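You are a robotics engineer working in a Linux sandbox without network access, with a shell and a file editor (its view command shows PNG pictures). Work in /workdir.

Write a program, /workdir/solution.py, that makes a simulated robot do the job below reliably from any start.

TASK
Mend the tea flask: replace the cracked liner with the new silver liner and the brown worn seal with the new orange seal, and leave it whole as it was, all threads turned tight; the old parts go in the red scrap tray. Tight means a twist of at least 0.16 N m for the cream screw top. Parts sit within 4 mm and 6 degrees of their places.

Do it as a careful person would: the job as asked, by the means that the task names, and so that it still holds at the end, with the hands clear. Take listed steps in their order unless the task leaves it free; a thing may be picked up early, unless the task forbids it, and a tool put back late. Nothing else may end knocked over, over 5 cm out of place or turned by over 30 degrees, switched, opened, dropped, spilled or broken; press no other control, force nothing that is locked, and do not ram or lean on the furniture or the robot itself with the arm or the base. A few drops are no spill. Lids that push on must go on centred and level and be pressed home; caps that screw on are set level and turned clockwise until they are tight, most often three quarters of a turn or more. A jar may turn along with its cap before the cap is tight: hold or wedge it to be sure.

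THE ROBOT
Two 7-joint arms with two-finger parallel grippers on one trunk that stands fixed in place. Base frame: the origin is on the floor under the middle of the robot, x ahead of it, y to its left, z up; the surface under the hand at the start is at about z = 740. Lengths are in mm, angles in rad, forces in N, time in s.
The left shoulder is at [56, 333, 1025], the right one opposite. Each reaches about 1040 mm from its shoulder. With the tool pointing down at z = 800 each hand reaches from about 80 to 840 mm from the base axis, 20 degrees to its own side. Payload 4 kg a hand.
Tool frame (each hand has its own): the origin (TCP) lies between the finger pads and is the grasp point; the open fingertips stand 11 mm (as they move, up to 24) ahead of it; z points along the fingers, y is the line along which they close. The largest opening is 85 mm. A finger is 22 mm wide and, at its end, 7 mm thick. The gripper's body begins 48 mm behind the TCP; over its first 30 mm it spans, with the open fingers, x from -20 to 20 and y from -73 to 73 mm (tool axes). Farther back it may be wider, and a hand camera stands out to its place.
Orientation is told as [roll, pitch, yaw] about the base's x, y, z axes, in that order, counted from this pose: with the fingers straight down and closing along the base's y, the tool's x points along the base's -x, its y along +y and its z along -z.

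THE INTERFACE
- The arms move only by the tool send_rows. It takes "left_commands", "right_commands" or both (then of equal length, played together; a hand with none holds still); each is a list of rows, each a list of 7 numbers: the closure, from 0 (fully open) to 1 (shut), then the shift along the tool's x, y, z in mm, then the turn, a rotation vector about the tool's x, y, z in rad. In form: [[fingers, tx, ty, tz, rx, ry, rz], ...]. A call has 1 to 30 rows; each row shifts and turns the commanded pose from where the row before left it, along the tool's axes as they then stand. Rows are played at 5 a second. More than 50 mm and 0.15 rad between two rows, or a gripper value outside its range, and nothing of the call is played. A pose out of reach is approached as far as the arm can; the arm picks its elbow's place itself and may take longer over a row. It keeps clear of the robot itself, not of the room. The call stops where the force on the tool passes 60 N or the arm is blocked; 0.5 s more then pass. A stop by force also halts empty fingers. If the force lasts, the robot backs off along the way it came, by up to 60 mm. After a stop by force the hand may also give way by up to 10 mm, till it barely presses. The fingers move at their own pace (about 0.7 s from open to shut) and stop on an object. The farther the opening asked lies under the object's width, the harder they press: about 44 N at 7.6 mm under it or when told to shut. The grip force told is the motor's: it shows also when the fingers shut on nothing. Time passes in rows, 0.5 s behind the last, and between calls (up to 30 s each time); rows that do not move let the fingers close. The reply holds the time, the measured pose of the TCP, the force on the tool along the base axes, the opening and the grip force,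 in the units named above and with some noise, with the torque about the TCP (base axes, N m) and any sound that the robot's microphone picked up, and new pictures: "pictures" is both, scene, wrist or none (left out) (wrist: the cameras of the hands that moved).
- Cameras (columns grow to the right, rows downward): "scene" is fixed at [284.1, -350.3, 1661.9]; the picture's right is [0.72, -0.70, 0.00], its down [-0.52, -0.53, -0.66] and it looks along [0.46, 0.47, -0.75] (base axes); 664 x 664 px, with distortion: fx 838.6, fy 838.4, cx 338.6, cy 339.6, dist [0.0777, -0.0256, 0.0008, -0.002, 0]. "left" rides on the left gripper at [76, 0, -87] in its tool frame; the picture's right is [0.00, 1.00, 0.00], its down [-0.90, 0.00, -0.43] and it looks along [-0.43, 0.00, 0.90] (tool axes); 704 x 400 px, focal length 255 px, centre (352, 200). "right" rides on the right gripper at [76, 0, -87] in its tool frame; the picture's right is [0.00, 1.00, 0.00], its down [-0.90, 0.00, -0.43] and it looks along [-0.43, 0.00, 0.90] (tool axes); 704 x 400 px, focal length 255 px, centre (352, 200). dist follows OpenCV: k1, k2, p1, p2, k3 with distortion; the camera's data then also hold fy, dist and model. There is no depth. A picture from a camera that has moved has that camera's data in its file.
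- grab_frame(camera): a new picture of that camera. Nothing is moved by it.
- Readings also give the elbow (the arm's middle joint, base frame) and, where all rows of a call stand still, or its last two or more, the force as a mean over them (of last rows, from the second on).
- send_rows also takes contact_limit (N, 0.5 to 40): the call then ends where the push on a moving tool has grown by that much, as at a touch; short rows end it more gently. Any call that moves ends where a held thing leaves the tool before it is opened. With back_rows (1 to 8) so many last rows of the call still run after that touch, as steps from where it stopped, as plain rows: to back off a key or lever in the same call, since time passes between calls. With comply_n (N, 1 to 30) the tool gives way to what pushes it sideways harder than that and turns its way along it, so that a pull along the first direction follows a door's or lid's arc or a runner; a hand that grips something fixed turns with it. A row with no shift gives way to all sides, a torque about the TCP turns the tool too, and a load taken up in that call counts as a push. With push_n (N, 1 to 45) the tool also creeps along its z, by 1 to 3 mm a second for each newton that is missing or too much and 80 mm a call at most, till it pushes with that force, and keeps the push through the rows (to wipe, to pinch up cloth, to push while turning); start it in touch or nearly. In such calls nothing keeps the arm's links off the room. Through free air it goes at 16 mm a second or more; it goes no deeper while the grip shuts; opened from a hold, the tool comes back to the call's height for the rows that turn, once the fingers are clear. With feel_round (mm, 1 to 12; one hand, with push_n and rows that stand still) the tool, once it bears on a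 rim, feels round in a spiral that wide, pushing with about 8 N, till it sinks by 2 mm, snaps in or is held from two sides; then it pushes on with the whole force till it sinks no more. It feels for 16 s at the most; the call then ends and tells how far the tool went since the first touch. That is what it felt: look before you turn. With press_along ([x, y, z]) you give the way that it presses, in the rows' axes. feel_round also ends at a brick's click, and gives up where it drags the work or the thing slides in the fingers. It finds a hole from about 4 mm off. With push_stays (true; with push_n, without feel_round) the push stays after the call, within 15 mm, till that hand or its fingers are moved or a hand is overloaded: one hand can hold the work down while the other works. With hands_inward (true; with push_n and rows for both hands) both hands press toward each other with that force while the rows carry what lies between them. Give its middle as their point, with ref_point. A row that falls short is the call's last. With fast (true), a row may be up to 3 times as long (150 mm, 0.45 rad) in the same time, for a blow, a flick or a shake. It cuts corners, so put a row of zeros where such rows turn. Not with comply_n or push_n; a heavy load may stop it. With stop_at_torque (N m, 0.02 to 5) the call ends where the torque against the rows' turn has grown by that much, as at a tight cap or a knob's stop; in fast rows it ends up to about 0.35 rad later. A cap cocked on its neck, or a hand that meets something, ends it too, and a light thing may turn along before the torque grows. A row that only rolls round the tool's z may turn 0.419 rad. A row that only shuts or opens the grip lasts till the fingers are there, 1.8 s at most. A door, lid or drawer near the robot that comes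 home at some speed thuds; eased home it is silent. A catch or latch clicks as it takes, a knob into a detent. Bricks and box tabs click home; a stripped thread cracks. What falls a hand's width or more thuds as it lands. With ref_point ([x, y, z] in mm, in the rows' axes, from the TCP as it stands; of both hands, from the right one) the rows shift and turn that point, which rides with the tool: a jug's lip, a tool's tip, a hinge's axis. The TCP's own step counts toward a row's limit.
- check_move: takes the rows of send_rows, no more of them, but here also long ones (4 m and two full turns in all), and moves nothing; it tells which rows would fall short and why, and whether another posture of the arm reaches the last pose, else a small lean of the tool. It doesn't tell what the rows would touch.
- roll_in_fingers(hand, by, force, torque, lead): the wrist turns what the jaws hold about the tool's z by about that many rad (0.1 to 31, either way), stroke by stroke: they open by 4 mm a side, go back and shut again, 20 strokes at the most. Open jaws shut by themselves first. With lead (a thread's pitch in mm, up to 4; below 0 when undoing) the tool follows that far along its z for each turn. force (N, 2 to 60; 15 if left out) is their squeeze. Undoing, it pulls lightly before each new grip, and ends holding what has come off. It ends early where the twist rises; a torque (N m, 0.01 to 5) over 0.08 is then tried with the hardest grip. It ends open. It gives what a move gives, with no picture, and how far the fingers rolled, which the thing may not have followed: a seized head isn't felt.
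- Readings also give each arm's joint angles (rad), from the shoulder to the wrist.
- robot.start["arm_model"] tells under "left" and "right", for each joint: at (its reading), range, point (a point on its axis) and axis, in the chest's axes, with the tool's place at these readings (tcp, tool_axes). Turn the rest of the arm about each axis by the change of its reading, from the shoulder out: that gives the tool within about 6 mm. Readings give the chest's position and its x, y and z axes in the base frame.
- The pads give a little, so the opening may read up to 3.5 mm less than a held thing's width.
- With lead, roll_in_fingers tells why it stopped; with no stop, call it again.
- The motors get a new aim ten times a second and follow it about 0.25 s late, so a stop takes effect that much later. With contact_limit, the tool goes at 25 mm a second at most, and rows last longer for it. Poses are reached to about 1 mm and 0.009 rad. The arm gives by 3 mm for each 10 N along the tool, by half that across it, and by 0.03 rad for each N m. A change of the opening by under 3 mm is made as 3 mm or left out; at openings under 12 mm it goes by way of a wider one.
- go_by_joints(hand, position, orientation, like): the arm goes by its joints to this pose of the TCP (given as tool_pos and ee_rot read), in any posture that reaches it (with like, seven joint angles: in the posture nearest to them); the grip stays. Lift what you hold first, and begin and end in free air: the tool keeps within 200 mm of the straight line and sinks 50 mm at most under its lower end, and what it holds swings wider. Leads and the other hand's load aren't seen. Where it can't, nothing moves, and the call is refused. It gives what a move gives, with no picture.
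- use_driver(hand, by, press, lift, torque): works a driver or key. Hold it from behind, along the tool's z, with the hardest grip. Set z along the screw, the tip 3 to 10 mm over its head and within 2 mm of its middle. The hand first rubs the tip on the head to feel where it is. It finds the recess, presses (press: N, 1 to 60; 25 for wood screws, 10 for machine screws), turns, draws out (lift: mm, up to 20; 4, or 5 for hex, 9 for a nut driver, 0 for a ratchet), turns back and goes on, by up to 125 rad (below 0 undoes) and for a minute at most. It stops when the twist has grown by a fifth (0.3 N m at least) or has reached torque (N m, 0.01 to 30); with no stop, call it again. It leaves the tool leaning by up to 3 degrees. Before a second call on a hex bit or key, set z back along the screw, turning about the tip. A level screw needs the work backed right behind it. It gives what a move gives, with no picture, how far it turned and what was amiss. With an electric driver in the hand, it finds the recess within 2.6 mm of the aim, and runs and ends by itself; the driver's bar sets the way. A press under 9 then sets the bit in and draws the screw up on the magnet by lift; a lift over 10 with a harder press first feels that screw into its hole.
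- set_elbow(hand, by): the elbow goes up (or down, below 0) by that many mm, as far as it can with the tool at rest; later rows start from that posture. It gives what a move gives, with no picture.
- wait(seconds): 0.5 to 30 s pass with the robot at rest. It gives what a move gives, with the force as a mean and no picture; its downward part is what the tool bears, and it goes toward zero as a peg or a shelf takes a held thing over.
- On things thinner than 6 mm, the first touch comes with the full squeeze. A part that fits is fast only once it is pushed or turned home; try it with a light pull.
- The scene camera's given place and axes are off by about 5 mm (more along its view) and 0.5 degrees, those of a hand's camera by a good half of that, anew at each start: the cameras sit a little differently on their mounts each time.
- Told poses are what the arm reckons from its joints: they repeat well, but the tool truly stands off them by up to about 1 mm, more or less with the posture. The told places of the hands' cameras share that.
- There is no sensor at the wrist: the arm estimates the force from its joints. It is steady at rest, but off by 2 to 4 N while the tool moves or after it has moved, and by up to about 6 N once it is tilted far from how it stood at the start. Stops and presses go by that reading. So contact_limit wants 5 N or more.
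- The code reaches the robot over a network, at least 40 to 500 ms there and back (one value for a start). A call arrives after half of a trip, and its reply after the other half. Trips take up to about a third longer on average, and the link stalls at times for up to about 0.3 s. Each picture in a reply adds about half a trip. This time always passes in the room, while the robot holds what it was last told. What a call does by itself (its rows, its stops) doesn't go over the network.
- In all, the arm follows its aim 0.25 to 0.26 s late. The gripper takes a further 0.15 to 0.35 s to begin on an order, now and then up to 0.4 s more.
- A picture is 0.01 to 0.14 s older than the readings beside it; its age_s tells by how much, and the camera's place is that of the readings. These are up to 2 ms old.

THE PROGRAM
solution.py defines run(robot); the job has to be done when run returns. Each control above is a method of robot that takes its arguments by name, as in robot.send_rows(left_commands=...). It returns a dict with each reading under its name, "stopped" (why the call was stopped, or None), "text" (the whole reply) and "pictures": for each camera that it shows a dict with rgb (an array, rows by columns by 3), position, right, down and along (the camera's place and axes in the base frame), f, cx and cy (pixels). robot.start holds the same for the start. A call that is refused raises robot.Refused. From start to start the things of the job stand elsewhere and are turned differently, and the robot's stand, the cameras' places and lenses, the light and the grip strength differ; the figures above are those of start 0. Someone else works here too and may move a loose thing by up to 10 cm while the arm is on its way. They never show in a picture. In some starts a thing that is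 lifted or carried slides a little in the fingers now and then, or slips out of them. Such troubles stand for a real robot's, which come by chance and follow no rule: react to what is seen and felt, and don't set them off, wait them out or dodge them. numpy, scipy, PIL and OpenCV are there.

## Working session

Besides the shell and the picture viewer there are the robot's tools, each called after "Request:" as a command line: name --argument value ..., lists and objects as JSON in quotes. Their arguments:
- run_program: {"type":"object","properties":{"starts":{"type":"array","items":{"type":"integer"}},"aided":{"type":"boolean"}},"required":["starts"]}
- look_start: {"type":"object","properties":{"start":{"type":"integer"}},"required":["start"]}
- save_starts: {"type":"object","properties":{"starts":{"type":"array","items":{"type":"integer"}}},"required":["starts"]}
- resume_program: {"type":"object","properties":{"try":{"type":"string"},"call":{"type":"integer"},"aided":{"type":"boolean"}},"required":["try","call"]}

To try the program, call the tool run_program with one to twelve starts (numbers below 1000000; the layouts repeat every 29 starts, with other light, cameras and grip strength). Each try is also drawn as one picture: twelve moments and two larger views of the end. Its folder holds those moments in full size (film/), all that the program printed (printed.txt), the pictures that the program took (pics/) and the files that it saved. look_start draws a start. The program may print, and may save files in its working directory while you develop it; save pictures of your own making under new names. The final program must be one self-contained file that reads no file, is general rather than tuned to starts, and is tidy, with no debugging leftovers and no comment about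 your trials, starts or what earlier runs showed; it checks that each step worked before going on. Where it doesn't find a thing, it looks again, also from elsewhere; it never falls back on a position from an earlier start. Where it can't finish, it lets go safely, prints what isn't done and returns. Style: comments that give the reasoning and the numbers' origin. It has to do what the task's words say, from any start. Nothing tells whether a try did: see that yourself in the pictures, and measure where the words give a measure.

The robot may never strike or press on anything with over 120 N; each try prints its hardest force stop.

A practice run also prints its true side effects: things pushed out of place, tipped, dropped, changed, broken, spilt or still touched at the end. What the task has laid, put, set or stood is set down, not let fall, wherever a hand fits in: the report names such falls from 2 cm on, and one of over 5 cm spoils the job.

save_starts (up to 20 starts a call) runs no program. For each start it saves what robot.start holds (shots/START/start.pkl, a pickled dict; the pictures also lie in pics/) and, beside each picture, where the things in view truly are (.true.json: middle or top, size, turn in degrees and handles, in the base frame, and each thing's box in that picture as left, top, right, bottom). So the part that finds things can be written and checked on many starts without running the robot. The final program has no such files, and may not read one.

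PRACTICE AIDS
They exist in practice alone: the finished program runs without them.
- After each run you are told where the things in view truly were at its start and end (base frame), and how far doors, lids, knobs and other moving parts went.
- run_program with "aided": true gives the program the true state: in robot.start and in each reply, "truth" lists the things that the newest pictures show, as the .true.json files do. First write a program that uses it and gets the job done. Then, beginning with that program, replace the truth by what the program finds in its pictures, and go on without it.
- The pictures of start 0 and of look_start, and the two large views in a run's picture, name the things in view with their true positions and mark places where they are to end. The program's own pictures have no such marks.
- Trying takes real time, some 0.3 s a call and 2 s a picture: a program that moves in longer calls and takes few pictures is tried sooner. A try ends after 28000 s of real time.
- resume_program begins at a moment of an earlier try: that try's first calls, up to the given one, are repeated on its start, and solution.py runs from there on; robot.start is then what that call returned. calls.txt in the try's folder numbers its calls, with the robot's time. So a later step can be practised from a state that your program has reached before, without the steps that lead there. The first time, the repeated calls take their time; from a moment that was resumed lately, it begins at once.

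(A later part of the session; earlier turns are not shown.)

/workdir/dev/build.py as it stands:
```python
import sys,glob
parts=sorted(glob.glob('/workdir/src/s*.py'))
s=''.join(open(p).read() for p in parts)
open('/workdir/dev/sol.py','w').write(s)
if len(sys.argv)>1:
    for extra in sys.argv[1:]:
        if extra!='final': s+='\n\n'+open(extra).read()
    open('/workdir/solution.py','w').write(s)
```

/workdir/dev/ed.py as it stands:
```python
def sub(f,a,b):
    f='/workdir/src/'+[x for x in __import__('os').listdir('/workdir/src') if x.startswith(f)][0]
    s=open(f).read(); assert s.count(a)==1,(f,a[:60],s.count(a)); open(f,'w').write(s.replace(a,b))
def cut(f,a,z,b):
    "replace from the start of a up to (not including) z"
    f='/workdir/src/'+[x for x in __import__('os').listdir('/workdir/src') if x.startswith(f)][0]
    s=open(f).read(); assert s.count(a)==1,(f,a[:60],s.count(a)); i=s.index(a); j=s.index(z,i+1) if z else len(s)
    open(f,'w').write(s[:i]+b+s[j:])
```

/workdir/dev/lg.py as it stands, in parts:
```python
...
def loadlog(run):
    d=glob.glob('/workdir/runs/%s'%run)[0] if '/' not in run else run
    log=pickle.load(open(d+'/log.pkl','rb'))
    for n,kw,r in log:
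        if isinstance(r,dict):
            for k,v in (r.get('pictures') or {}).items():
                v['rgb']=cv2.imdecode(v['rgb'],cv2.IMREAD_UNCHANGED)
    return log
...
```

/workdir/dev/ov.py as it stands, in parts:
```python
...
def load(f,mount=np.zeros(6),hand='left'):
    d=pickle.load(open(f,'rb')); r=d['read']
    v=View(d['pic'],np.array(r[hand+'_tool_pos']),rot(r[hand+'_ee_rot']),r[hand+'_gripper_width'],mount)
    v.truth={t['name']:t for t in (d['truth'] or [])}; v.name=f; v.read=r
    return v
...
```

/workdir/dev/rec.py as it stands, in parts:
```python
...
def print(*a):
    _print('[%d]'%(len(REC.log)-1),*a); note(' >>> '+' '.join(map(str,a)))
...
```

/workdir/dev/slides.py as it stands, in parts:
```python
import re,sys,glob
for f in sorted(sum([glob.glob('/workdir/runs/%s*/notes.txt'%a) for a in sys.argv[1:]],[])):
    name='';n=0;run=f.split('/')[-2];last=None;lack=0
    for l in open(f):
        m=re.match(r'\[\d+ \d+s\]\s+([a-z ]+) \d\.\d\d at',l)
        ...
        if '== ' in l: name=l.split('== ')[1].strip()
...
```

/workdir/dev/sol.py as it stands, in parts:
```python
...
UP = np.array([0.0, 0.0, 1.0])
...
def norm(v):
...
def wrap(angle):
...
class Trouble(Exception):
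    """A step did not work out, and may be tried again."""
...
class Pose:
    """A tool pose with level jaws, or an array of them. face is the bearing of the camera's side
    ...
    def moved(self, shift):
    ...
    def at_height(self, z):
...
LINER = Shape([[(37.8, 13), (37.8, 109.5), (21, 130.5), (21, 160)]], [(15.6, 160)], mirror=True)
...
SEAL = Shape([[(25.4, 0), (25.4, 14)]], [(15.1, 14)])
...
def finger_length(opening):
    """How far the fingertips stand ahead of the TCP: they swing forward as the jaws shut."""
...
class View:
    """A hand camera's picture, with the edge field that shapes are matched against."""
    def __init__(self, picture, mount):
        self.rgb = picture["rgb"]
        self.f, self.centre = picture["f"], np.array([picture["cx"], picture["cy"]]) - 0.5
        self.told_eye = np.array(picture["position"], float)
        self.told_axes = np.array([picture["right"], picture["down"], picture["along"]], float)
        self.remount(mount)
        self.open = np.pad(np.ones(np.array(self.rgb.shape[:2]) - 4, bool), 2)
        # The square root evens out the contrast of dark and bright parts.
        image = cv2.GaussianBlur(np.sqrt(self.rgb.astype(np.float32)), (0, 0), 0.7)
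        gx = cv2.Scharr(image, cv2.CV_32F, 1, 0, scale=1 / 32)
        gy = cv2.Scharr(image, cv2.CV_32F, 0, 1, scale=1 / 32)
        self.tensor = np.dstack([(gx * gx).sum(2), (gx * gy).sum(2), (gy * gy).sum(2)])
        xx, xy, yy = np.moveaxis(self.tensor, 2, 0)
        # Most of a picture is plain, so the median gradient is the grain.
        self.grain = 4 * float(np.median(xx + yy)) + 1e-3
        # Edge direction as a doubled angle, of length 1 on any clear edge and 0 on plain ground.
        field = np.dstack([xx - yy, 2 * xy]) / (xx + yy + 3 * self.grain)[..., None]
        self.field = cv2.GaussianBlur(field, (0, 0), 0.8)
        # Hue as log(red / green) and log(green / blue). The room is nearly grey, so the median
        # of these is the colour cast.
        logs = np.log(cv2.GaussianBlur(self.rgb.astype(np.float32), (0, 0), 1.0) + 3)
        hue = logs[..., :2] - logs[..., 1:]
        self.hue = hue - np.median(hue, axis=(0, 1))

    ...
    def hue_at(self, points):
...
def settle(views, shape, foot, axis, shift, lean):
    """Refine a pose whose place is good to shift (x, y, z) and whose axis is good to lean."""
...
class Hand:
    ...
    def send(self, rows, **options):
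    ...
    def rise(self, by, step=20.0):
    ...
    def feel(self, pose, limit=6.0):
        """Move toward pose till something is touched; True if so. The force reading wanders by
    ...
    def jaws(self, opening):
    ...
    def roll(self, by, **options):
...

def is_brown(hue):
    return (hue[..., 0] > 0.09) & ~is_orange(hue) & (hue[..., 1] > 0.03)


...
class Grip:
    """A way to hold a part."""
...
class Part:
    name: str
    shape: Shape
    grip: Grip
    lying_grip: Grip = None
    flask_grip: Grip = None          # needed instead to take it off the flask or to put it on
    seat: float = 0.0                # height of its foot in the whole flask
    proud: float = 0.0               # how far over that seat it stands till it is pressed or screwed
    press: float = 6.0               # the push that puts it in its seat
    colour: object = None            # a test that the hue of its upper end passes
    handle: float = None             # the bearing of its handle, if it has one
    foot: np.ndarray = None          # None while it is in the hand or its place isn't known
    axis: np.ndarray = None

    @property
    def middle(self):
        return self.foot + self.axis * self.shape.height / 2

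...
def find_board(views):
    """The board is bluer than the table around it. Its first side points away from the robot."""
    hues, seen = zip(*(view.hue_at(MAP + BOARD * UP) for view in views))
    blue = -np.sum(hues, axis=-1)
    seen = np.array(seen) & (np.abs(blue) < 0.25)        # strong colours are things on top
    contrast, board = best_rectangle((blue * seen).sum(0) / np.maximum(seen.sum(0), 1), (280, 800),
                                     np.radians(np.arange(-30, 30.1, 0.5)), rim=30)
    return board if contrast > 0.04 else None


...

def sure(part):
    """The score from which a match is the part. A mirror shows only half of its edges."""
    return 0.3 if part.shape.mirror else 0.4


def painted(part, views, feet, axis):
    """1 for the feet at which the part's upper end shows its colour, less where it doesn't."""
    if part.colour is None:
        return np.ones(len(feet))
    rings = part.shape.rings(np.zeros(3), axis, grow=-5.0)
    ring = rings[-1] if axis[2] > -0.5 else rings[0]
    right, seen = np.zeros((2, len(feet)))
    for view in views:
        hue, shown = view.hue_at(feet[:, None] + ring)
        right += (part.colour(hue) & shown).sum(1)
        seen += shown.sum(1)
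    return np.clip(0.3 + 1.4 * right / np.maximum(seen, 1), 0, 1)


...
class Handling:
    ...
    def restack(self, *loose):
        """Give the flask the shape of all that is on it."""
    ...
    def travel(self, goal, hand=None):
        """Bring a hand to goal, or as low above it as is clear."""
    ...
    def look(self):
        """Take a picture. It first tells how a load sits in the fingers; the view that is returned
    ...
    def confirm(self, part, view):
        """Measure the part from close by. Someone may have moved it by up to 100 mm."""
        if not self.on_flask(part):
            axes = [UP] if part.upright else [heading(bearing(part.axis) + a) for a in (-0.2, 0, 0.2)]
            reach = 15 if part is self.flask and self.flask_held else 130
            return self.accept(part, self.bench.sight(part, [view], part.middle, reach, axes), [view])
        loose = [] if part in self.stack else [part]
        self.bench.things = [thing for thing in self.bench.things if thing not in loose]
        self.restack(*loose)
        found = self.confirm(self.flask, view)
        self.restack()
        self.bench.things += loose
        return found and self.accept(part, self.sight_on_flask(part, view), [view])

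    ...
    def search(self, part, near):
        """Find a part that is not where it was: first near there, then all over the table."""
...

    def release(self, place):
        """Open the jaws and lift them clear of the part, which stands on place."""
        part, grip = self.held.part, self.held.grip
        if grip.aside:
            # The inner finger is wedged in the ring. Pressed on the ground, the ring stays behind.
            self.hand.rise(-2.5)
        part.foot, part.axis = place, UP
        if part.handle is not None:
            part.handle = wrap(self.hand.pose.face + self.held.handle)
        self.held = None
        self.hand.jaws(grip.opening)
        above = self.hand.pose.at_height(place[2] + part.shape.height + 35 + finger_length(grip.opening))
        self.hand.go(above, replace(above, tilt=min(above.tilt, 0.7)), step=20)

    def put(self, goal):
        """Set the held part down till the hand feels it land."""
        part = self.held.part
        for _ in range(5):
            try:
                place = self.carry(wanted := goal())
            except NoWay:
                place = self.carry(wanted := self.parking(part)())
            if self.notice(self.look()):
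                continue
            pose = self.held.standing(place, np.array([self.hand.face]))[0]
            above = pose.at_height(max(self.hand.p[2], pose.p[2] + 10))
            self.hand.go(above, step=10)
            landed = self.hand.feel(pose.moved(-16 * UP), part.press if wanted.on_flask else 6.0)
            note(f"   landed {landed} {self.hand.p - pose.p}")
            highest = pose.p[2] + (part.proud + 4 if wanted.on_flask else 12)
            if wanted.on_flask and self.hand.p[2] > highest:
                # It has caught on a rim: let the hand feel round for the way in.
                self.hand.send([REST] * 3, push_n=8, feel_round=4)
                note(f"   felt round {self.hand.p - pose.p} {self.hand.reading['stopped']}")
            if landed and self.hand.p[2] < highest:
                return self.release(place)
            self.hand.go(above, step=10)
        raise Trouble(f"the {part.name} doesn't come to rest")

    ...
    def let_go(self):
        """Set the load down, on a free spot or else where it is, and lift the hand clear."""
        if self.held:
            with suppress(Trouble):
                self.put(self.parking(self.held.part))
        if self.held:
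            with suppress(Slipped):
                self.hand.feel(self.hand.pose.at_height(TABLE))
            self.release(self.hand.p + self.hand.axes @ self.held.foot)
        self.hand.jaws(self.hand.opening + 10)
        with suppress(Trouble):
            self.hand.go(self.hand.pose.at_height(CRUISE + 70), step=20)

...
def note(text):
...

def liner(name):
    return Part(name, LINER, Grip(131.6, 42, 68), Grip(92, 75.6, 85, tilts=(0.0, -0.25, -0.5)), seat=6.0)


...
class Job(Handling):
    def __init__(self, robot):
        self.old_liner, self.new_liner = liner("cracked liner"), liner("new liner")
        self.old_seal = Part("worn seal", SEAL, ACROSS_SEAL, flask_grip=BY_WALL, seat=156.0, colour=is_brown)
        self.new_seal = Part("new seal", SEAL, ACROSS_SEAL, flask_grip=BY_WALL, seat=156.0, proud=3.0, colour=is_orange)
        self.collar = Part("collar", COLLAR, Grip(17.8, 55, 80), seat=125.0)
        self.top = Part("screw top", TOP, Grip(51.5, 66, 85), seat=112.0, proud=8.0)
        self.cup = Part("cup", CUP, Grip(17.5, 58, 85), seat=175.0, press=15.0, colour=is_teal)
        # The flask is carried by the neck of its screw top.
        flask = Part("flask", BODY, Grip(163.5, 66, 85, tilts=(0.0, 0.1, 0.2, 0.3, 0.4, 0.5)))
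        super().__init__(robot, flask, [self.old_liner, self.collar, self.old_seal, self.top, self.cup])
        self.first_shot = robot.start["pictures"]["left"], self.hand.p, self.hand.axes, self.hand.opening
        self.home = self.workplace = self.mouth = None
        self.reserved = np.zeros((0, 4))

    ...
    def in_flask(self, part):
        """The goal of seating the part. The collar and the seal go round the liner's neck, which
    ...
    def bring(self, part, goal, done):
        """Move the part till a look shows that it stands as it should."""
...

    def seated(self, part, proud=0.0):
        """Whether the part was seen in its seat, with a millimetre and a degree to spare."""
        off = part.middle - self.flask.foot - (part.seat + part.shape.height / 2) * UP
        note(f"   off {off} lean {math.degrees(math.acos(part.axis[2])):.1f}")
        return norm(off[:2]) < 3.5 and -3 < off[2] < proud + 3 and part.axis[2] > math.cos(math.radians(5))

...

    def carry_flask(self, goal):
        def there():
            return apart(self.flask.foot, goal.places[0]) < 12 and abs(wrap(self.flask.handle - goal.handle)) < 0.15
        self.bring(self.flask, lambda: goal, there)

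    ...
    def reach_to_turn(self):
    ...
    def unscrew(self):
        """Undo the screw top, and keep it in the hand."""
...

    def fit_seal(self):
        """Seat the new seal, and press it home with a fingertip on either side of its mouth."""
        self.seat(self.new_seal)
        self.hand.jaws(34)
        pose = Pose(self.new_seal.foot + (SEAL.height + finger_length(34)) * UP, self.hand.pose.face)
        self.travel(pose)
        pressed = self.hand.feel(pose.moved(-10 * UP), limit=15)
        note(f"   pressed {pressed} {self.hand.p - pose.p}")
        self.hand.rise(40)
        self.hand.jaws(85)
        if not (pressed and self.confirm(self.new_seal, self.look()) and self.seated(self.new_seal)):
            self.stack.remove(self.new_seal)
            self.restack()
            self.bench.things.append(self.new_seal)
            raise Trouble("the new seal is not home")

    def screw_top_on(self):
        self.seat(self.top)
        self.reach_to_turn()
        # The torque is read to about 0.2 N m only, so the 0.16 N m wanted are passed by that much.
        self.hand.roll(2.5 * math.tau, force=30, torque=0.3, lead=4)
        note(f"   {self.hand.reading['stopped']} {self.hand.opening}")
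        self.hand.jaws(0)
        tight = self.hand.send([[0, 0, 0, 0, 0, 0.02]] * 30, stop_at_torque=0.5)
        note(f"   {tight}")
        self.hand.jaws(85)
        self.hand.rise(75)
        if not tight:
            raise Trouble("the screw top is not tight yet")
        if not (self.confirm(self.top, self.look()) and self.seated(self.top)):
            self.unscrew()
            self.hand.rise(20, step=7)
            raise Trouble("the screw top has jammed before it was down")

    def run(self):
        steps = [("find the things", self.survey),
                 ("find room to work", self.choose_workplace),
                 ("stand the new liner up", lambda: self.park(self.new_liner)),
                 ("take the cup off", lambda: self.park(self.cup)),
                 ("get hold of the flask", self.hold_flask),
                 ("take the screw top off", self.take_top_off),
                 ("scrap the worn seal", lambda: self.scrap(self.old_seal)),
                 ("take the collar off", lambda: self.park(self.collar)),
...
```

```bash
cd /workdir; python3 dev/tr.py 033_start14 186 221 | cut -c1-120 | sed 's/ q .*//' | sed -n '1,13p;30,36p'; cat > /tmp/t.py <<'E'
import sys; sys.path.insert(0,'/workdir/dev')
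from lg import *
for run in sys.argv[1:]:
    log=pickle.load(open('/workdir/runs/%s/log.pkl'%run,'rb'))
    last={}
    for i,(n,kw,r) in enumerate(log):
        if isinstance(r,dict):
            for t in r.get('truth') or []:
                if 'seal' in t['name'] and t['centre'][2]>890 and t['centre'][2]<912 and last.get(t['name'])!=(t['centre'],t.get('tilt')):
                    last[t['name']]=(t['centre'],t.get('tilt')); print(run,i,t['name'],t['centre'],t.get('tilt'),t['size'])
E
python3 /tmp/t.py 033_start14 033_start7 033_start1; sed -n '/put the new liner/,/screw the top/p' runs/033_start1/notes.txt | cut -c1-130; python3 dev/lg.py 033_start1 208 214
```

```text
186 grab_frame
187 414s rows left=2 [508.   63.4 959.4] f-0.50 t-0.00 w 14.1 F [ 1.5 -0.3 -1.2]
188 417s rows left=11 contact_limit=6.0 [508.8  63.4 928.1] f-0.50 t-0.01 w 14.1 F [ 0.6 -0.5 -0.2]
189 418s rows left=9 contact_limit=6.0 [508.2  63.2 927.1] f-0.50 t-0.01 w 14.1 F [0.6 0.5 1.4]
190 419s rows left=2 [508.1  63.2 927. ] f-0.50 t-0.00 w 14.1 F [-0.2  0.2  5.8]
191 421s rows left=1 [508.1  63.3 927. ] f-0.50 t-0.01 w 23.9 F [ 0.4 -0.1  0.7]
192 422s rows left=5 [507.5  63.1 966.5] f-0.50 t-0.00 w 23.9 F [ 0.7 -0.4  1. ]
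193 grab_frame
194 424s rows left=1 [507.5  63.2 966.3] f-0.50 t-0.01 w 34.0 F [ 0.7 -0.4  1. ]
195 426s rows left=4 [517.2  79.3 948.2] f-0.50 t-0.01 w 34.0 F [-0.1  0.   0.7]
196 428s rows left=6 contact_limit=15 [517.9  78.2 932.8] f-0.50 t0.01 w 34.4 F [-2.5  1.2 13.5]
197 429s rows left=3 [517.6  78.7 964.4] f-0.50 t0.01 w 34.0 F [ 0.3 -0.7  0.2]
198 431s rows left=1 [517.6  78.7 964.2] f-0.50 t0.01 w 85.3 F [ 0.4 -0.7  0.2]
215 458s rows left=1 [ 516.7   78.5 1059.8] f-0.51 t0.00 w 33.6 F [-1.3 -0.8 -0.9]
216 460s rows left=6 [517.   79.  947.4] f-0.51 t-0.00 w 33.6 F [ 0.9 -0.5 -1.4]
217 462s rows left=6 contact_limit=15 [517.2  78.4 933.4] f-0.51 t0.00 w 33.6 F [1.8 0.9 1.5]
218 463s rows left=5 contact_limit=6.0 [517.3  78.3 933.3] f-0.51 t0.00 w 33.6 F [1.8 1.  0.3]
219 464s rows left=3 [517.3  78.1 973.4] f-0.51 t0.00 w 33.6 F [ 1.7  0.8 -1.2]
220 466s rows left=1 [517.4  78.1 973.2] f-0.51 t0.00 w 85.3 F [ 1.6  0.8 -1.2]
221 grab_frame
033_start14 66 brown worn seal [516.0, 80.0, 903.0] 0 [51.0, 51.0, 14.0]
033_start14 69 brown worn seal [517.0, 80.0, 904.0] 2 [51.0, 51.0, 14.0]
033_start14 188 new orange seal [517.0, 79.0, 904.0] 1 [51.0, 51.0, 14.0]
033_start14 189 new orange seal [517.0, 79.0, 903.0] 1 [51.0, 51.0, 14.0]
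033_start14 191 new orange seal [517.0, 79.0, 903.0] 0 [51.0, 51.0, 14.0]
033_start14 210 new orange seal [518.0, 79.0, 903.0] 0 [51.0, 51.0, 14.0]
033_start14 211 new orange seal [517.0, 79.0, 903.0] 0 [51.0, 51.0, 14.0]
033_start14 217 new orange seal [518.0, 79.0, 903.0] 0 [51.0, 51.0, 14.0]
033_start14 218 new orange seal [517.0, 79.0, 903.0] 0 [51.0, 51.0, 14.0]
033_start14 241 new orange seal [523.0, 79.0, 903.0] 0 [51.0, 51.0, 14.0]
033_start14 243 new orange seal [525.0, 78.0, 903.0] 0 [51.0, 51.0, 14.0]
033_start7 88 brown worn seal [504.0, 91.0, 903.0] 0 [51.0, 51.0, 14.0]
033_start7 91 brown worn seal [504.0, 90.0, 904.0] 2 [51.0, 51.0, 14.0]
033_start7 207 new orange seal [505.0, 90.0, 907.0] 1 [51.0, 51.0, 14.0]
033_start7 210 new orange seal [505.0, 90.0, 903.0] 0 [51.0, 51.0, 14.0]
033_start7 216 new orange seal [506.0, 90.0, 903.0] 0 [51.0, 51.0, 14.0]
033_start7 217 new orange seal [505.0, 90.0, 903.0] 0 [51.0, 51.0, 14.0]
033_start7 225 new orange seal [506.0, 90.0, 903.0] 0 [51.0, 51.0, 14.0]
033_start7 226 new orange seal [505.0, 90.0, 903.0] 0 [51.0, 51.0, 14.0]
033_start7 251 new orange seal [510.0, 90.0, 903.0] 0 [51.0, 51.0, 14.0]
033_start1 68 brown worn seal [469.0, 120.0, 903.0] 0 [51.0, 51.0, 14.0]
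033_start1 71 brown worn seal [468.0, 121.0, 904.0] 1 [51.0, 51.0, 14.0]
033_start1 182 new orange seal [468.0, 120.0, 910.0] 10 [51.0, 51.0, 14.0]
033_start1 183 new orange seal [468.0, 119.0, 909.0] 6 [51.0, 51.0, 14.0]
033_start1 184 new orange seal [469.0, 120.0, 903.0] 0 [51.0, 51.0, 14.0]
033_start1 204 new orange seal [469.0, 121.0, 903.0] 0 [51.0, 51.0, 14.0]
033_start1 206 new orange seal [469.0, 120.0, 903.0] 0 [51.0, 51.0, 14.0]
033_start1 207 new orange seal [469.0, 121.0, 903.0] 0 [51.0, 51.0, 14.0]
033_start1 213 new orange seal [469.0, 120.0, 903.0] 0 [51.0, 51.0, 14.0]
033_start1 215 new orange seal [469.0, 121.0, 903.0] 0 [51.0, 51.0, 14.0]
033_start1 217 new orange seal [469.0, 120.0, 903.0] 0 [51.0, 51.0, 14.0]
033_start1 221 new orange seal [469.0, 121.0, 903.0] 0 [51.0, 51.0, 14.0]
033_start1 224 new orange seal [469.0, 120.0, 903.0] 0 [51.0, 51.0, 14.0]
[132 318s]== put the new liner in
[132 318s]   off [174.4  78.5   3.3] lean 0.3
[134 322s]   new liner 0.38 at [642.  198.4 748.9] [ 0. -0.  1.]
[137 329s]   width 41.0
[139 330s]   in hand 0.37 [-2.   0.1  2.3] [-1.3  0.1]
[141 334s]   in hand 0.52 [-0.3 -0.2  0.2] [0.2 0.1]
[144 345s]   landed True [ 0.5 -0.4  0. ]
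[147 348s]   flask 0.57 at [469.1 119.7 740. ] [-0. -0.  1.]
[147 348s]   new liner 0.65 at [469.3 118.1 746.9] [0. 0. 1.]
[147 348s]   off [ 0.2 -1.6  0.9] lean 0.0
[148 348s]   mouth [ 0.4 -1.6  6.9]
[148 348s]== put the collar back
[148 348s]   off [ 190.9  309.9 -116.5] lean 0.1
[151 354s]   collar 0.78 at [679.4 355.9 748.5] [0. 0. 1.]
[153 357s]   collar 0.73 at [679.2 355.9 748.5] [ 0. -0.  1.]
[156 363s]   width 54.0
[158 364s]   in hand 0.66 [-0.2 -0.1  0.3] [-0.   0.1]
[160 369s]   in hand 0.62 [-0.4 -0.   0.5] [-0.3  0.1]
[163 375s]   landed True [ 0.5 -0.8 26.1]
[164 389s]   felt round [-3.4 -3.9 -0.1] stopped in row 3 (left hand): it sank and bears again, or is held from two sides; the com
[167 392s]   flask 0.56 at [468.2 118.7 739.9] [-0. -0.  1.]
[167 392s]   collar 0.50 at [467.9 117.4 864.8] [ 0. -0.  1.]
[167 392s]   off [-0.2 -1.6 -0.1] lean 1.1
[168 392s]   mouth [-0.4 -2.3  7.1]
[168 392s]== fit the new seal
[168 392s]   off [ 145.   183.7 -147.1] lean 0.0
[171 398s]   new seal 0.85 at [612.6 302.2 748.9] [ 0. -0.  1.]
[174 404s]   width 13.7
[176 405s]   in hand 0.57 [-0.2  0.1  0.1] [-0.3  0.6]
[178 410s]   in hand 0.67 [-0.1 -0.1  0.3] [0.7 0.8]
[181 415s]   landed True [-0.   0.3  8.3]
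[182 432s]   felt round [0.4 1.8 3.2] None
[186 437s]   flask 0.63 at [468.1 121.7 739.3] [ 0. -0.  1.]
[186 437s]   new seal 0.81 at [470.  120.2 896.5] [-0. -0.  1.]
[186 437s]   off [ 1.7 -1.5  1.2] lean 1.0
[190 443s]   pressed True [ 0.8 -0.9 -1. ]
[193 446s]   flask 0.64 at [468.1 120.9 739.2] [ 0. -0.  1.]
[193 446s]   new seal 0.82 at [470.4 120.1 896.9] [-0. -0.  1.]
[193 446s]   off [ 2.2 -0.9  1.7] lean 1.2
[193 446s]== screw the top on tight
[0, 5, 7, 9, 11, 16, 18, 24, 26, 31, 33, 39, 42, 46, 55, 59, 65, 68, 73, 75, 82, 85, 90, 93, 99, 103, 108, 110, 116, 119, 124, 126, 132, 134, 139, 141, 147, 148, 151, 153, 158, 160, 167, 168, 171, 176, 178, 186, 193, 195, 200, 202, 208, 212, 214, 216, 218, 220, 222, 224, 226, 228, 231]
```

View /tmp/m.png

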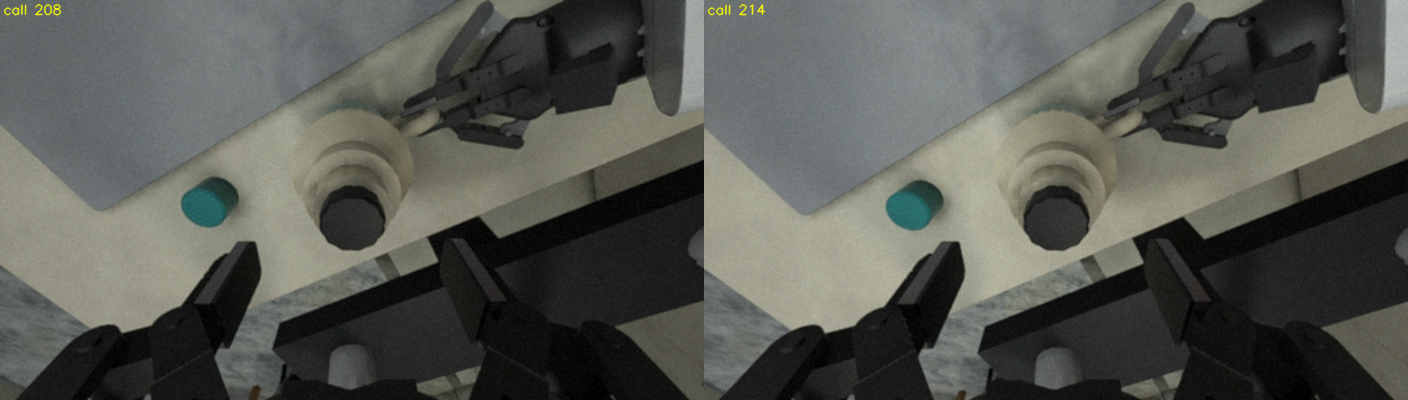

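```bash
cd /workdir; cat > /tmp/e.py <<'E'
import sys,re; sys.path.insert(0,'/workdir/dev')
from ed import *
sub('s2','''        # Hue as log(red / green) and log(green / blue). The room is nearly grey, so the median
        # of these is the colour cast.
''','''        # Hue as log(red / green), log(green / blue) and log(green). The room is nearly grey, so the
        # median of these is the colour cast and the exposure.
''')
sub('s2','''hue = logs[..., :2] - logs[..., 1:]''','''hue = np.dstack([logs[..., :2] - logs[..., 1:], logs[..., 1]])''')
sub('s4','''blue = -np.sum(hues, axis=-1)''','''blue = -np.array(hues)[..., :2].sum(-1)''')
sub('s4','''def is_brown(hue):''','''def is_black(hue):
    return hue[..., 2] < -0.35


def is_brown(hue):''')
cut('s4','def sure(part):','def painted(','')
sub('s4','''    colour: object = None  ''','''    sure: float = 0.4                # the score from which a match is this part
    colour: object = None  ''')
for f in ('s4_world','s5_skills'):
    p='/workdir/src/%s.py'%f; s=open(p).read(); s=re.sub(r'sure\(([a-z.]+)\)',r'\1.sure',s); open(p,'w').write(s)
sub('s6','''def liner(name):
    return Part(name, LINER, Grip(131.6, 42, 68), Grip(92, 75.6, 85, tilts=(0.0, -0.25, -0.5)), seat=6.0)''','''FAINT = 0.3                          # a mirror, or cream on the pale table, shows only half its edges


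def liner(name):
    return Part(name, LINER, Grip(131.6, 42, 68), Grip(92, 75.6, 85, tilts=(0.0, -0.25, -0.5)), seat=6.0, sure=FAINT)''')
sub('s6','''seat=112.0, proud=8.0)''','''seat=112.0, proud=8.0, sure=FAINT, colour=is_black)''')
sub('s6','''0.3, 0.4, 0.5)))''','''0.3, 0.4, 0.5)), sure=FAINT)''')
sub('s5','''        found = self.confirm(self.flask, view)
''','''        found = self.confirm(self.flask, view) or self.flask_held
''')
sub('s5','''    def release(self, place):
        """Open the jaws and lift them clear of the part, which stands on place."""
        part, grip = self.held.part, self.held.grip
        if grip.aside:
            # The inner finger is wedged in the ring. Pressed on the ground, the ring stays behind.
            self.hand.rise(-2.5)
        part.foot, part.axis = place, UP
        if part.handle is not None:
            part.handle = wrap(self.hand.pose.face + self.held.handle)
''','''    def release(self):
        """Open the jaws and lift them clear of the part."""
        part, grip = self.held.part, self.held.grip
        part.foot, part.axis = self.hand.p + self.hand.axes @ self.held.foot, UP
        if part.handle is not None:
            part.handle = wrap(self.hand.pose.face + self.held.handle)
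        if grip.aside:
            # The inner finger is wedged in the ring. Pressed on the ground, the ring stays behind.
            self.hand.rise(-2.5)
''')
sub('s5','at_height(place[2] + part.shape.height','at_height(part.foot[2] + part.shape.height')
sub('s5','return self.release(place)','return self.release()')
sub('s5','self.release(self.hand.p + self.hand.axes @ self.held.foot)','self.release()')
cut('s6','''    def seated(self''','''    def carry_flask''','''    def seated(self, part, proud, aside=3.5):
        """Whether the part was seen in its seat, a little inside the task's 4 mm and 6 degrees."""
        off = part.middle - self.flask.foot - (part.seat + part.shape.height / 2) * UP
        note(f"   off {off} lean {math.degrees(math.acos(part.axis[2])):.1f}")
        return norm(off[:2]) < aside and -3.5 < off[2] < proud + 3.5 and part.axis[2] > math.cos(math.radians(5))

    def lay_on(self, part):
        self.bring(part, self.in_flask(part), lambda: self.seated(part, part.proud))

    def count_on(self, part):
        """From now on the part is one with the flask."""
        self.bench.things.remove(part)
        self.stack.append(part)
        self.restack()

    def seat(self, part):
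        self.lay_on(part)
        self.count_on(part)
        if part is not self.cup:
            rim = replace(LINER, above=150.0)
            self.mouth = settle([self.look()], rim, self.new_liner.foot, UP, (2, 2, 0.3), 0.001)[0]
            note(f"   mouth {self.mouth - self.flask.foot}")

''')
cut('s6','''    def fit_seal(self''','''    def run(self''','''    def fit_seal(self):
        """Lay the new seal on, and press it home with a fingertip on either side of its mouth."""
        seal = self.new_seal
        self.lay_on(seal)
        self.hand.jaws(34)
        home = self.flask.foot[2] + seal.seat + SEAL.height + finger_length(34)
        pose = Pose(seal.foot, self.hand.face).at_height(home)
        self.travel(pose)
        self.hand.feel(pose.moved(-12 * UP), limit=15)
        # Touch tells its height better than the camera does.
        down = abs(self.hand.p[2] - home) < 2.5
        note(f"   pressed {self.hand.p - pose.p}")
        self.hand.rise(40)
        self.hand.jaws(85)
        if not self.confirm(seal, self.look()):
            self.search(seal, seal.middle)
        if not (down and self.seated(seal, seal.proud)):
            raise Trouble("the new seal is not home")
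        self.count_on(seal)

    def screw_top_on(self):
        top = self.top
        self.lay_on(top)
        self.reach_to_turn()
        # The torque is read to about 0.2 N m only, so the 0.16 N m wanted are passed by that much.
        self.hand.roll(2.5 * math.tau, force=30, torque=0.3, lead=4)
        note(f"   {self.hand.reading['stopped']} {self.hand.opening}")
        self.hand.jaws(0)
        tight = self.hand.send([[0, 0, 0, 0, 0, 0.02]] * 30, stop_at_torque=0.5)
        note(f"   {tight}")
        # The turning has drawn the flask under the hand.
        self.flask.foot = np.r_[self.hand.p[:2], self.flask.foot[2]]
        top.foot = self.flask.foot + top.seat * UP
        self.hand.jaws(85)
        self.hand.rise(75)
        if not tight:
            raise Trouble("the screw top is not tight yet")
        if self.confirm(top, self.look()) and not self.seated(top, 0.5, aside=10):
            self.unscrew()
            self.hand.rise(20, step=7)
            raise Trouble("the screw top has jammed before it was down")
        self.count_on(top)

''')
E
python3 /tmp/e.py; python3 dev/build.py dev/rec.py; cat > /tmp/t.py <<'E'
import sys; sys.path.insert(0,'/workdir/dev')
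from lg import *
import sol,glob
np.set_printoptions(precision=2,suppress=True)
for d in sorted(glob.glob('/workdir/runs/03[023]*')):
    log=loadlog(d.split('/')[-1]); out=[]; T={}
    for i,(n,kw,r) in enumerate(log):
        if not isinstance(r,dict): continue
        for t in r.get('truth') or []: T[t['name']]=t
        if n=='grab_frame':
            ts={t['name']:t for t in r.get('truth') or []}
            if 'black stopper' in ts and i>30:
                v=sol.View(r['pictures']['left'],np.zeros(6)); c=np.array(ts['black stopper']['centre'],float)+(0,0,ts['black stopper']['size'][2]/2)
                if np.linalg.norm(c-v.eye)<300:
                    h,s=v.hue_at(c[None]); 
                    if s[0]: out.append(h[0,2])
    print(d[-11:],np.percentile(out,[0,25,50,75,90,100]),len(out))
E
python3 /tmp/t.py
```

```text
/030_start0 [-2.63 -1.81 -1.36 -0.83 -0.8  -0.7 ] 17
/030_start3 [-2.24 -1.72 -1.6  -1.31 -1.14 -1.06] 6
/030_start4 [-2.4  -1.98 -1.05 -0.93 -0.88 -0.73] 13
032_start11 [-2.32 -1.43 -0.9  -0.85 -0.82 -0.77] 13
032_start14 [-2.48 -2.36 -1.51 -0.93 -0.89 -0.87] 5
/032_start5 [-2.34 -1.62 -1.07 -0.89 -0.82 -0.65] 13
/032_start7 [-2.38 -1.97 -1.31 -1.02 -0.92 -0.89] 6
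/032_start8 [-2.44 -1.32 -1.09 -0.93 -0.89 -0.65] 13
/032_start9 [-2.11 -1.28 -1.15 -0.7  -0.65 -0.63] 14
/033_start1 [-2.7  -1.98 -0.84 -0.76 -0.73 -0.66] 17
033_start14 [-2.6  -1.72 -1.38 -0.92 -0.86 -0.61] 18
/033_start7 [-2.39 -2.07 -1.43 -0.97 -0.9  -0.65] 19
```

Request:
run_program --starts '[1,2,3,6,10,12,13,15]' --aided true

```text
start 1: the program ran to its end; ended at 584 s after 250 calls; force stops 0; side effects: none; picture: runs/034_start1/film.png
truly, at the start (base frame, mm): teal tea flask middle [670.0, 5.0, 811.0], turned -95.0 degrees; new silver liner middle [642.0, 198.0, 829.0], turned 149.0 degrees; new orange seal middle [613.0, 302.0, 756.0], turned 157.0 degrees; teal flask cup middle [672.0, 29.0, 947.0], turned -95.0 degrees; cream screw top middle [672.0, 29.0, 903.0], turned -95.0 degrees; scrap top [687.0, -203.0, 753.0], turned -90.0 degrees
truly, at the end (base frame, mm): teal tea flask middle [671.0, 5.0, 811.0], turned -96.0 degrees; teal flask cup middle [675.0, 29.0, 947.0], turned -60.0 degrees; cream screw top middle [674.0, 29.0, 903.0], turned 83.0 degrees; cracked liner middle [635.0, -190.0, 833.0], turned -101.0 degrees; brown worn seal middle [725.0, -189.0, 760.0], turned -137.0 degrees; scrap top [687.0, -204.0, 753.0], turned -90.0 degrees; grey painted board middle [685.0, 102.0, 744.0], turned -90.0 degrees; red scrap tray middle [687.0, -204.0, 764.0], turned -90.0 degrees
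[248] The flask is mended.

start 2: the program ran to its end; ended at 528 s after 234 calls; force stops 0; side effects: none; picture: runs/034_start2/film.png
truly, at the start (base frame, mm): teal tea flask middle [685.0, 347.0, 811.0], turned -100.0 degrees; new silver liner middle [555.0, 404.0, 829.0], turned 47.0 degrees; new orange seal middle [505.0, 618.0, 756.0], turned -29.0 degrees; teal flask cup middle [689.0, 371.0, 947.0], turned -100.0 degrees; cream screw top middle [689.0, 371.0, 903.0], turned -100.0 degrees; scrap top [634.0, -14.0, 753.0], turned -90.0 degrees; red scrap tray middle [634.0, -14.0, 764.0], turned -90.0 degrees
truly, at the end (base frame, mm): teal tea flask middle [685.0, 347.0, 811.0], turned -101.0 degrees; teal flask cup middle [689.0, 370.0, 947.0], turned -99.0 degrees; cream screw top middle [689.0, 370.0, 903.0], turned 78.0 degrees; cracked liner middle [582.0, 6.0, 833.0], turned -87.0 degrees; brown worn seal middle [668.0, 2.0, 760.0], turned -151.0 degrees; scrap top [634.0, -14.0, 753.0], turned -89.0 degrees; grey painted board middle [631.0, 291.0, 744.0], turned -90.0 degrees; flask leaflet middle [865.0, 573.0, 873.0], turned -89.0 degrees
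[232] The flask is mended.

start 3: the program ran to its end; ended at 610 s after 267 calls; force stops 0; side effects: none; picture: runs/034_start3/film.png
truly, at the start (base frame, mm): teal tea flask middle [611.0, 104.0, 811.0], turned -40.0 degrees; new silver liner middle [375.0, 359.0, 777.0], turned 90.0 degrees; new orange seal middle [682.0, 299.0, 756.0], turned 4.0 degrees; teal flask cup middle [592.0, 120.0, 947.0], turned -40.0 degrees; cream screw top middle [592.0, 120.0, 903.0], turned -40.0 degrees; scrap top [616.0, -232.0, 753.0], turned -90.0 degrees
truly, at the end (base frame, mm): teal tea flask middle [610.0, 105.0, 811.0], turned -40.0 degrees; teal flask cup middle [593.0, 120.0, 947.0], turned -38.0 degrees; cream screw top middle [592.0, 120.0, 903.0], turned 136.0 degrees; cracked liner middle [562.0, -210.0, 833.0], turned -93.0 degrees; brown worn seal middle [652.0, -214.0, 760.0], turned -73.0 degrees; scrap top [617.0, -233.0, 753.0], turned -90.0 degrees; grey painted board middle [618.0, 73.0, 744.0], turned -90.0 degrees; red scrap tray middle [617.0, -233.0, 764.0], turned -90.0 degrees; flask leaflet middle [856.0, 351.0, 873.0], turned -90.0 degrees
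[265] The flask is mended.

start 6: the program ran to its end; ended at 681 s after 250 calls; force stops 0; side effects: none; picture: runs/034_start6/film.png
truly, at the start (base frame, mm): teal tea flask middle [680.0, 158.0, 811.0], turned -49.0 degrees; new silver liner middle [712.0, 350.0, 829.0], turned 55.0 degrees; new orange seal middle [712.0, 503.0, 756.0], turned -88.0 degrees; teal flask cup middle [664.0, 177.0, 947.0], turned -49.0 degrees; cream screw top middle [664.0, 177.0, 903.0], turned -49.0 degrees; scrap top [655.0, -185.0, 753.0], turned -90.0 degrees
truly, at the end (base frame, mm): teal tea flask middle [680.0, 159.0, 811.0], turned -47.0 degrees; teal flask cup middle [664.0, 177.0, 947.0], turned -48.0 degrees; cream screw top middle [664.0, 177.0, 903.0], turned 132.0 degrees; cracked liner middle [601.0, -170.0, 833.0], turned -92.0 degrees; brown worn seal middle [687.0, -165.0, 760.0], turned -91.0 degrees; scrap top [655.0, -185.0, 753.0], turned -90.0 degrees; grey painted board middle [655.0, 120.0, 744.0], turned -90.0 degrees; flask leaflet middle [891.0, 400.0, 873.0], turned -90.0 degrees; red scrap tray middle [655.0, -185.0, 764.0], turned -90.0 degrees
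[248] The flask is mended.

start 10: the program ran to its end; ended at 528 s after 231 calls; force stops 0; side effects: none; picture: runs/034_start10/film.png
truly, at the start (base frame, mm): teal tea flask middle [586.0, 155.0, 811.0], turned -117.0 degrees; new silver liner middle [593.0, 357.0, 829.0], turned -57.0 degrees; new orange seal middle [588.0, 472.0, 756.0], turned 20.0 degrees; teal flask cup middle [597.0, 176.0, 947.0], turned -117.0 degrees; cream screw top middle [597.0, 176.0, 903.0], turned -117.0 degrees; scrap top [656.0, -117.0, 753.0], turned -91.0 degrees
truly, at the end (base frame, mm): teal tea flask middle [586.0, 156.0, 811.0], turned -118.0 degrees; teal flask cup middle [597.0, 178.0, 947.0], turned -117.0 degrees; cream screw top middle [598.0, 177.0, 903.0], turned 62.0 degrees; cracked liner middle [669.0, -101.0, 833.0], turned -88.0 degrees; brown worn seal middle [603.0, -135.0, 760.0], turned 180.0 degrees; scrap top [656.0, -117.0, 753.0], turned -91.0 degrees; grey painted board middle [661.0, 188.0, 744.0], turned -91.0 degrees; red scrap tray middle [656.0, -117.0, 764.0], turned -91.0 degrees
[229] The flask is mended.

start 12: the program ran to its end; ended at 562 s after 249 calls; force stops 0; side effects: none; picture: runs/034_start12/film.png
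truly, at the start (base frame, mm): teal tea flask middle [599.0, 173.0, 811.0], turned -98.0 degrees; new silver liner middle [717.0, 460.0, 829.0], turned -176.0 degrees; new orange seal middle [613.0, 357.0, 756.0], turned 46.0 degrees; teal flask cup middle [602.0, 197.0, 947.0], turned -98.0 degrees; cream screw top middle [602.0, 197.0, 903.0], turned -98.0 degrees; scrap top [660.0, -186.0, 753.0], turned -90.0 degrees
truly, at the end (base frame, mm): teal tea flask middle [598.0, 173.0, 811.0], turned -98.0 degrees; teal flask cup middle [603.0, 197.0, 947.0], turned -98.0 degrees; cream screw top middle [602.0, 196.0, 903.0], turned 82.0 degrees; cracked liner middle [604.0, -170.0, 833.0], turned -98.0 degrees; brown worn seal middle [696.0, -166.0, 760.0], turned -138.0 degrees; scrap top [661.0, -187.0, 753.0], turned -90.0 degrees; grey painted board middle [659.0, 119.0, 744.0], turned -90.0 degrees; flask leaflet middle [893.0, 400.0, 873.0], turned -90.0 degrees; red scrap tray middle [661.0, -187.0, 764.0], turned -90.0 degrees
[247] The flask is mended.

start 13: the program ran to its end; ended at 607 s after 250 calls; force stops 0; side effects: none; picture: runs/034_start13/film.png
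truly, at the start (base frame, mm): teal tea flask middle [723.0, 389.0, 811.0], turned -54.0 degrees; new silver liner middle [772.0, 611.0, 829.0], turned -140.0 degrees; new orange seal middle [589.0, 490.0, 756.0], turned -36.0 degrees; teal flask cup middle [709.0, 409.0, 947.0], turned -54.0 degrees; cream screw top middle [709.0, 409.0, 903.0], turned -54.0 degrees; scrap top [640.0, -52.0, 753.0], turned -97.0 degrees
truly, at the end (base frame, mm): teal tea flask middle [722.0, 389.0, 811.0], turned -56.0 degrees; teal flask cup middle [710.0, 409.0, 947.0], turned -53.0 degrees; cream screw top middle [709.0, 409.0, 903.0], turned 122.0 degrees; cracked liner middle [592.0, -28.0, 833.0], turned 15.0 degrees; brown worn seal middle [669.0, -59.0, 760.0], turned -169.0 degrees; scrap top [641.0, -52.0, 753.0], turned -97.0 degrees; flask leaflet middle [942.0, 502.0, 873.0], turned -97.0 degrees; grey painted board middle [675.0, 251.0, 744.0], turned -97.0 degrees
[248] The flask is mended.

start 15: the program ran to its end; ended at 528 s after 237 calls; force stops 0; side effects: none; picture: runs/034_start15/film.png
truly, at the start (base frame, mm): teal tea flask middle [653.0, 339.0, 811.0], turned -66.0 degrees; new silver liner middle [729.0, 569.0, 829.0], turned 176.0 degrees; new orange seal middle [629.0, 548.0, 756.0], turned 34.0 degrees; teal flask cup middle [643.0, 361.0, 947.0], turned -66.0 degrees; cream screw top middle [643.0, 361.0, 903.0], turned -66.0 degrees; scrap top [609.0, -98.0, 753.0], turned -95.0 degrees; red scrap tray middle [609.0, -98.0, 764.0], turned -95.0 degrees
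truly, at the end (base frame, mm): teal tea flask middle [653.0, 339.0, 811.0], turned -67.0 degrees; teal flask cup middle [645.0, 362.0, 947.0], turned -67.0 degrees; cream screw top middle [644.0, 362.0, 903.0], turned 113.0 degrees; cracked liner middle [558.0, -73.0, 833.0], turned 19.0 degrees; brown worn seal middle [649.0, -81.0, 760.0], turned -150.0 degrees; scrap top [611.0, -99.0, 753.0], turned -95.0 degrees; grey painted board middle [638.0, 206.0, 744.0], turned -95.0 degrees; flask leaflet middle [899.0, 463.0, 873.0], turned -95.0 degrees; red scrap tray middle [611.0, -99.0, 764.0], turned -95.0 degrees
[235] The flask is mended.
```

```bash
cd /workdir; python3 dev/slides.py 034
```

```text
034_start1 cup [16 48s]   in hand 0.59 [-1.4 -0.3  1.2] [-6.4  0. ]
034_start1 cup [18 54s]   in hand 0.73 [ 1.2  0.3 -0.8] [ 2.6 -0.1]
034_start1 lacked 0 end [248 581s] >>> The flask is mended.
034_start10 cup [223 516s]   in hand 0.71 [ 3.4  0.1 -1.7] [-5.4  0. ]
034_start10 lacked 0 end [229 526s] >>> The flask is mended.
034_start12 lacked 0 end [247 559s] >>> The flask is mended.
034_start13 cracked liner [106 283s]   in hand 0.52 [ 4.2  0.2 -4. ] [ 4.3 -0.2]
034_start13 lacked 0 end [248 604s] >>> The flask is mended.
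034_start15 cup [18 56s]   in hand 0.72 [ 2.6 -0.2 -1.1] [-5.3  0. ]
034_start15 cracked liner [107 252s]   in hand 0.50 [-4.8 -0.2  2. ] [7.4 0.1]
034_start15 lacked 0 end [235 526s] >>> The flask is mended.
034_start2 lacked 0 end [232 526s] >>> The flask is mended.
034_start3 cup [35 110s]   in hand 0.75 [ 2.9  0.4 -1.2] [-5.5 -0. ]
034_start3 lacked 0 end [265 607s] >>> The flask is mended.
034_start6 worn seal [76 248s]   in hand 0.49 [-2.3 -0.1 -2.2] [3.8 0.8]
034_start6 lacked 0 end [248 677s] >>> The flask is mended.
```

```bash
cd /workdir; cat > dev/twist.py <<'E'
import sys; sys.path.insert(0,'/workdir/dev')
from lg import *
verbose='-v' in sys.argv
for d in sorted(sum([glob.glob('/workdir/runs/%s*'%a) for a in sys.argv[1:] if a[0]!='-'],[])):
    log=pickle.load(open(d+'/log.pkl','rb')); out=[]; after=False
    for i,(n,kw,r) in enumerate(log):
        if not isinstance(r,dict): continue
        T={t['name']:t for t in r.get('truth') or []}
        if n=='roll_in_fingers' and kw['by']>0: after=True
        if after and 'teal tea flask' in T and 'cream screw top' in T:
            e=(T['cream screw top']['yaw']-T['teal tea flask']['yaw']+90)%180-90
            if not out or out[-1][1]!=e: out.append((i,e))
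        if kw.get('stop_at_torque'): out.append(('twist@%d'%i,(r['stopped'] or '')[11:17]))
    print(d.split('/')[-1],out)
E
python3 dev/twist.py 030 032 033 034
```

```text
030_start0 [(302, 1.0), (303, 0.0), ('twist@304', 'row 4 '), (305, 0.0), (318, 1.0), (320, 0.0)]
030_start3 []
030_start4 [(194, 0.0), ('twist@196', 'row 4 '), (197, 0.0), (210, -1.0), (215, 0.0)]
032_start11 [(188, 0.0), (190, -1.0), ('twist@190', 'row 3 '), (191, -1.0), (192, 0.0)]
032_start14 []
032_start5 [(172, 0.0), (174, -1.0), ('twist@174', 'row 3 '), (175, -1.0)]
032_start7 []
032_start8 [(171, 0.0), (173, -1.0), ('twist@173', 'row 3 '), (174, -1.0)]
032_start9 [(221, 0.0), (223, -2.0), ('twist@223', 'row 3 '), (224, -2.0), (238, -1.0), (239, -2.0)]
033_start1 []
033_start14 [(241, 0.0), (243, -1.0), ('twist@243', 'row 4 '), (244, -1.0)]
033_start7 [(251, 7.0), (253, 6.0), ('twist@253', 'row 3 '), (254, 6.0)]
034_start1 [(209, -1.0), ('twist@211', 'row 4 '), (212, -1.0)]
034_start10 [(190, 2.0), (192, 0.0), ('twist@192', 'row 4 '), (193, 0.0), (207, 1.0), (209, 0.0)]
034_start12 [(208, 0.0), ('twist@210', 'row 3 '), (211, 0.0)]
034_start13 [(209, -2.0), (211, -1.0), ('twist@211', 'row 4 '), (212, -1.0), (230, -2.0)]
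034_start15 [(196, 1.0), (198, 0.0), ('twist@198', 'row 4 '), (199, 0.0)]
034_start2 [(193, 0.0), (195, -1.0), ('twist@195', 'row 3 '), (196, -1.0)]
034_start3 [(226, -2.0), (228, -3.0), ('twist@228', 'row 4 '), (229, -4.0), (243, -3.0), (245, -4.0)]
034_start6 [(209, 0.0), (210, -1.0), ('twist@211', 'row 3 '), (212, -1.0), (223, -2.0), (224, -1.0), (226, -2.0), (230, -1.0)]
```

```bash
cd /workdir; cat > dev/t_twist.py <<'E'
def run(robot):
    def show(tag,r):
        T={t['name']:t for t in r.get('truth') or []}
        y=(T['cream screw top']['yaw'],T['teal tea flask']['yaw']) if 'cream screw top' in T and 'teal tea flask' in T else None
        print(tag,'yaw %.3f'%r['left_ee_rot'][2],'Tz',r['left_ft_torque'][2],'Rz',r['right_ft_torque'][2],y)
    show('start',robot.wait(seconds=1))
    for i in range(9):
        robot.send_rows(left_commands=[[1,0,0,0,0,0,-0.012]]+[[1,0,0,0,0,0,0]]*2)
        show('undo %d'%i,robot.wait(seconds=0.5))
    for i in range(12):
        robot.send_rows(left_commands=[[1,0,0,0,0,0,0.012]]+[[1,0,0,0,0,0,0]]*2)
        show('tighten %d'%i,robot.wait(seconds=0.5))
E
cp dev/t_twist.py solution.py
```

```text
(no output)
```

Request:
resume_program --try "033_start7" --call 253 --aided true

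```text
start 7: the program ran to its end; ended at 692 s after 43 calls; force stops 0; side effects: fl shoulder is still touched; fl jacket is still touched; picture: runs/035_start7/film.png
truly, at the start (base frame, mm): teal tea flask middle [717.0, 197.0, 811.0], turned -50.0 degrees; new silver liner middle [484.0, 454.0, 777.0], turned 95.0 degrees; new orange seal middle [758.0, 425.0, 756.0], turned -21.0 degrees; teal flask cup middle [701.0, 216.0, 947.0], turned -50.0 degrees; cream screw top middle [701.0, 216.0, 903.0], turned -50.0 degrees; scrap top [727.0, -144.0, 753.0], turned -92.0 degrees
truly, at the end (base frame, mm): teal tea flask middle [508.0, 66.0, 803.0], turned -96.0 degrees; new silver liner middle [510.0, 90.0, 826.0], turned -144.0 degrees; new orange seal middle [511.0, 90.0, 903.0], turned 10.0 degrees; teal flask cup middle [538.0, 439.0, 763.0], turned -27.0 degrees; cream screw top middle [510.0, 90.0, 895.0], turned -90.0 degrees; black stopper middle [510.0, 91.0, 934.0], turned -90.0 degrees; cracked liner middle [673.0, -124.0, 833.0], turned -100.0 degrees; brown worn seal middle [762.0, -145.0, 760.0], turned -85.0 degrees; scrap top [727.0, -144.0, 753.0], turned -92.0 degrees; red scrap tray middle [727.0, -144.0, 764.0], turned -92.0 degrees; grey painted board middle [735.0, 161.0, 744.0], turned -92.0 degrees
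start yaw 0.445 Tz -0.12 Rz -0.86 (-89.0, -95.0)
undo 0 yaw 0.450 Tz -0.39 Rz -0.79 (-89.0, -94.0)
undo 1 yaw 0.459 Tz -0.35 Rz -0.87 (-88.0, -94.0)
undo 2 yaw 0.476 Tz -0.42 Rz -0.74 (-87.0, -94.0)
undo 3 yaw 0.485 Tz -0.43 Rz -0.81 (-87.0, -94.0)
undo 4 yaw 0.496 Tz -0.42 Rz -0.66 (-86.0, -94.0)
undo 5 yaw 0.511 Tz -0.4 Rz -0.76 (-85.0, -94.0)
undo 6 yaw 0.520 Tz -0.44 Rz -0.78 (-85.0, -94.0)
undo 7 yaw 0.536 Tz -0.4 Rz -0.84 (-84.0, -94.0)
undo 8 yaw 0.547 Tz -0.38 Rz -0.87 (-83.0, -94.0)
tighten 0 yaw 0.543 Tz -0.25 Rz -0.77 (-83.0, -94.0)
tighten 1 yaw 0.539 Tz 0.09 Rz -0.87 (-84.0, -94.0)
tighten 2 yaw 0.529 Tz 0.12 Rz -0.95 (-84.0, -94.0)
tighten 3 yaw 0.513 Tz 0.14 Rz -0.88 (-85.0, -94.0)
tighten 4 yaw 0.503 Tz 0.13 Rz -0.83 (-86.0, -94.0)
tighten 5 yaw 0.494 Tz 0.1 Rz -0.95 (-86.0, -95.0)
tighten 6 yaw 0.478 Tz 0.14 Rz -0.97 (-87.0, -95.0)
tighten 7 yaw 0.468 Tz 0.11 Rz -0.86 (-88.0, -95.0)
tighten 8 yaw 0.457 Tz 0.12 Rz -0.97 (-88.0, -95.0)
tighten 9 yaw 0.442 Tz 0.09 Rz -0.86 (-89.0, -95.0)
tighten 10 yaw 0.436 Tz 0.21 Rz -0.93 (-89.0, -95.0)
tighten 11 yaw 0.424 Tz 0.38 Rz -0.99 (-90.0, -96.0)
```

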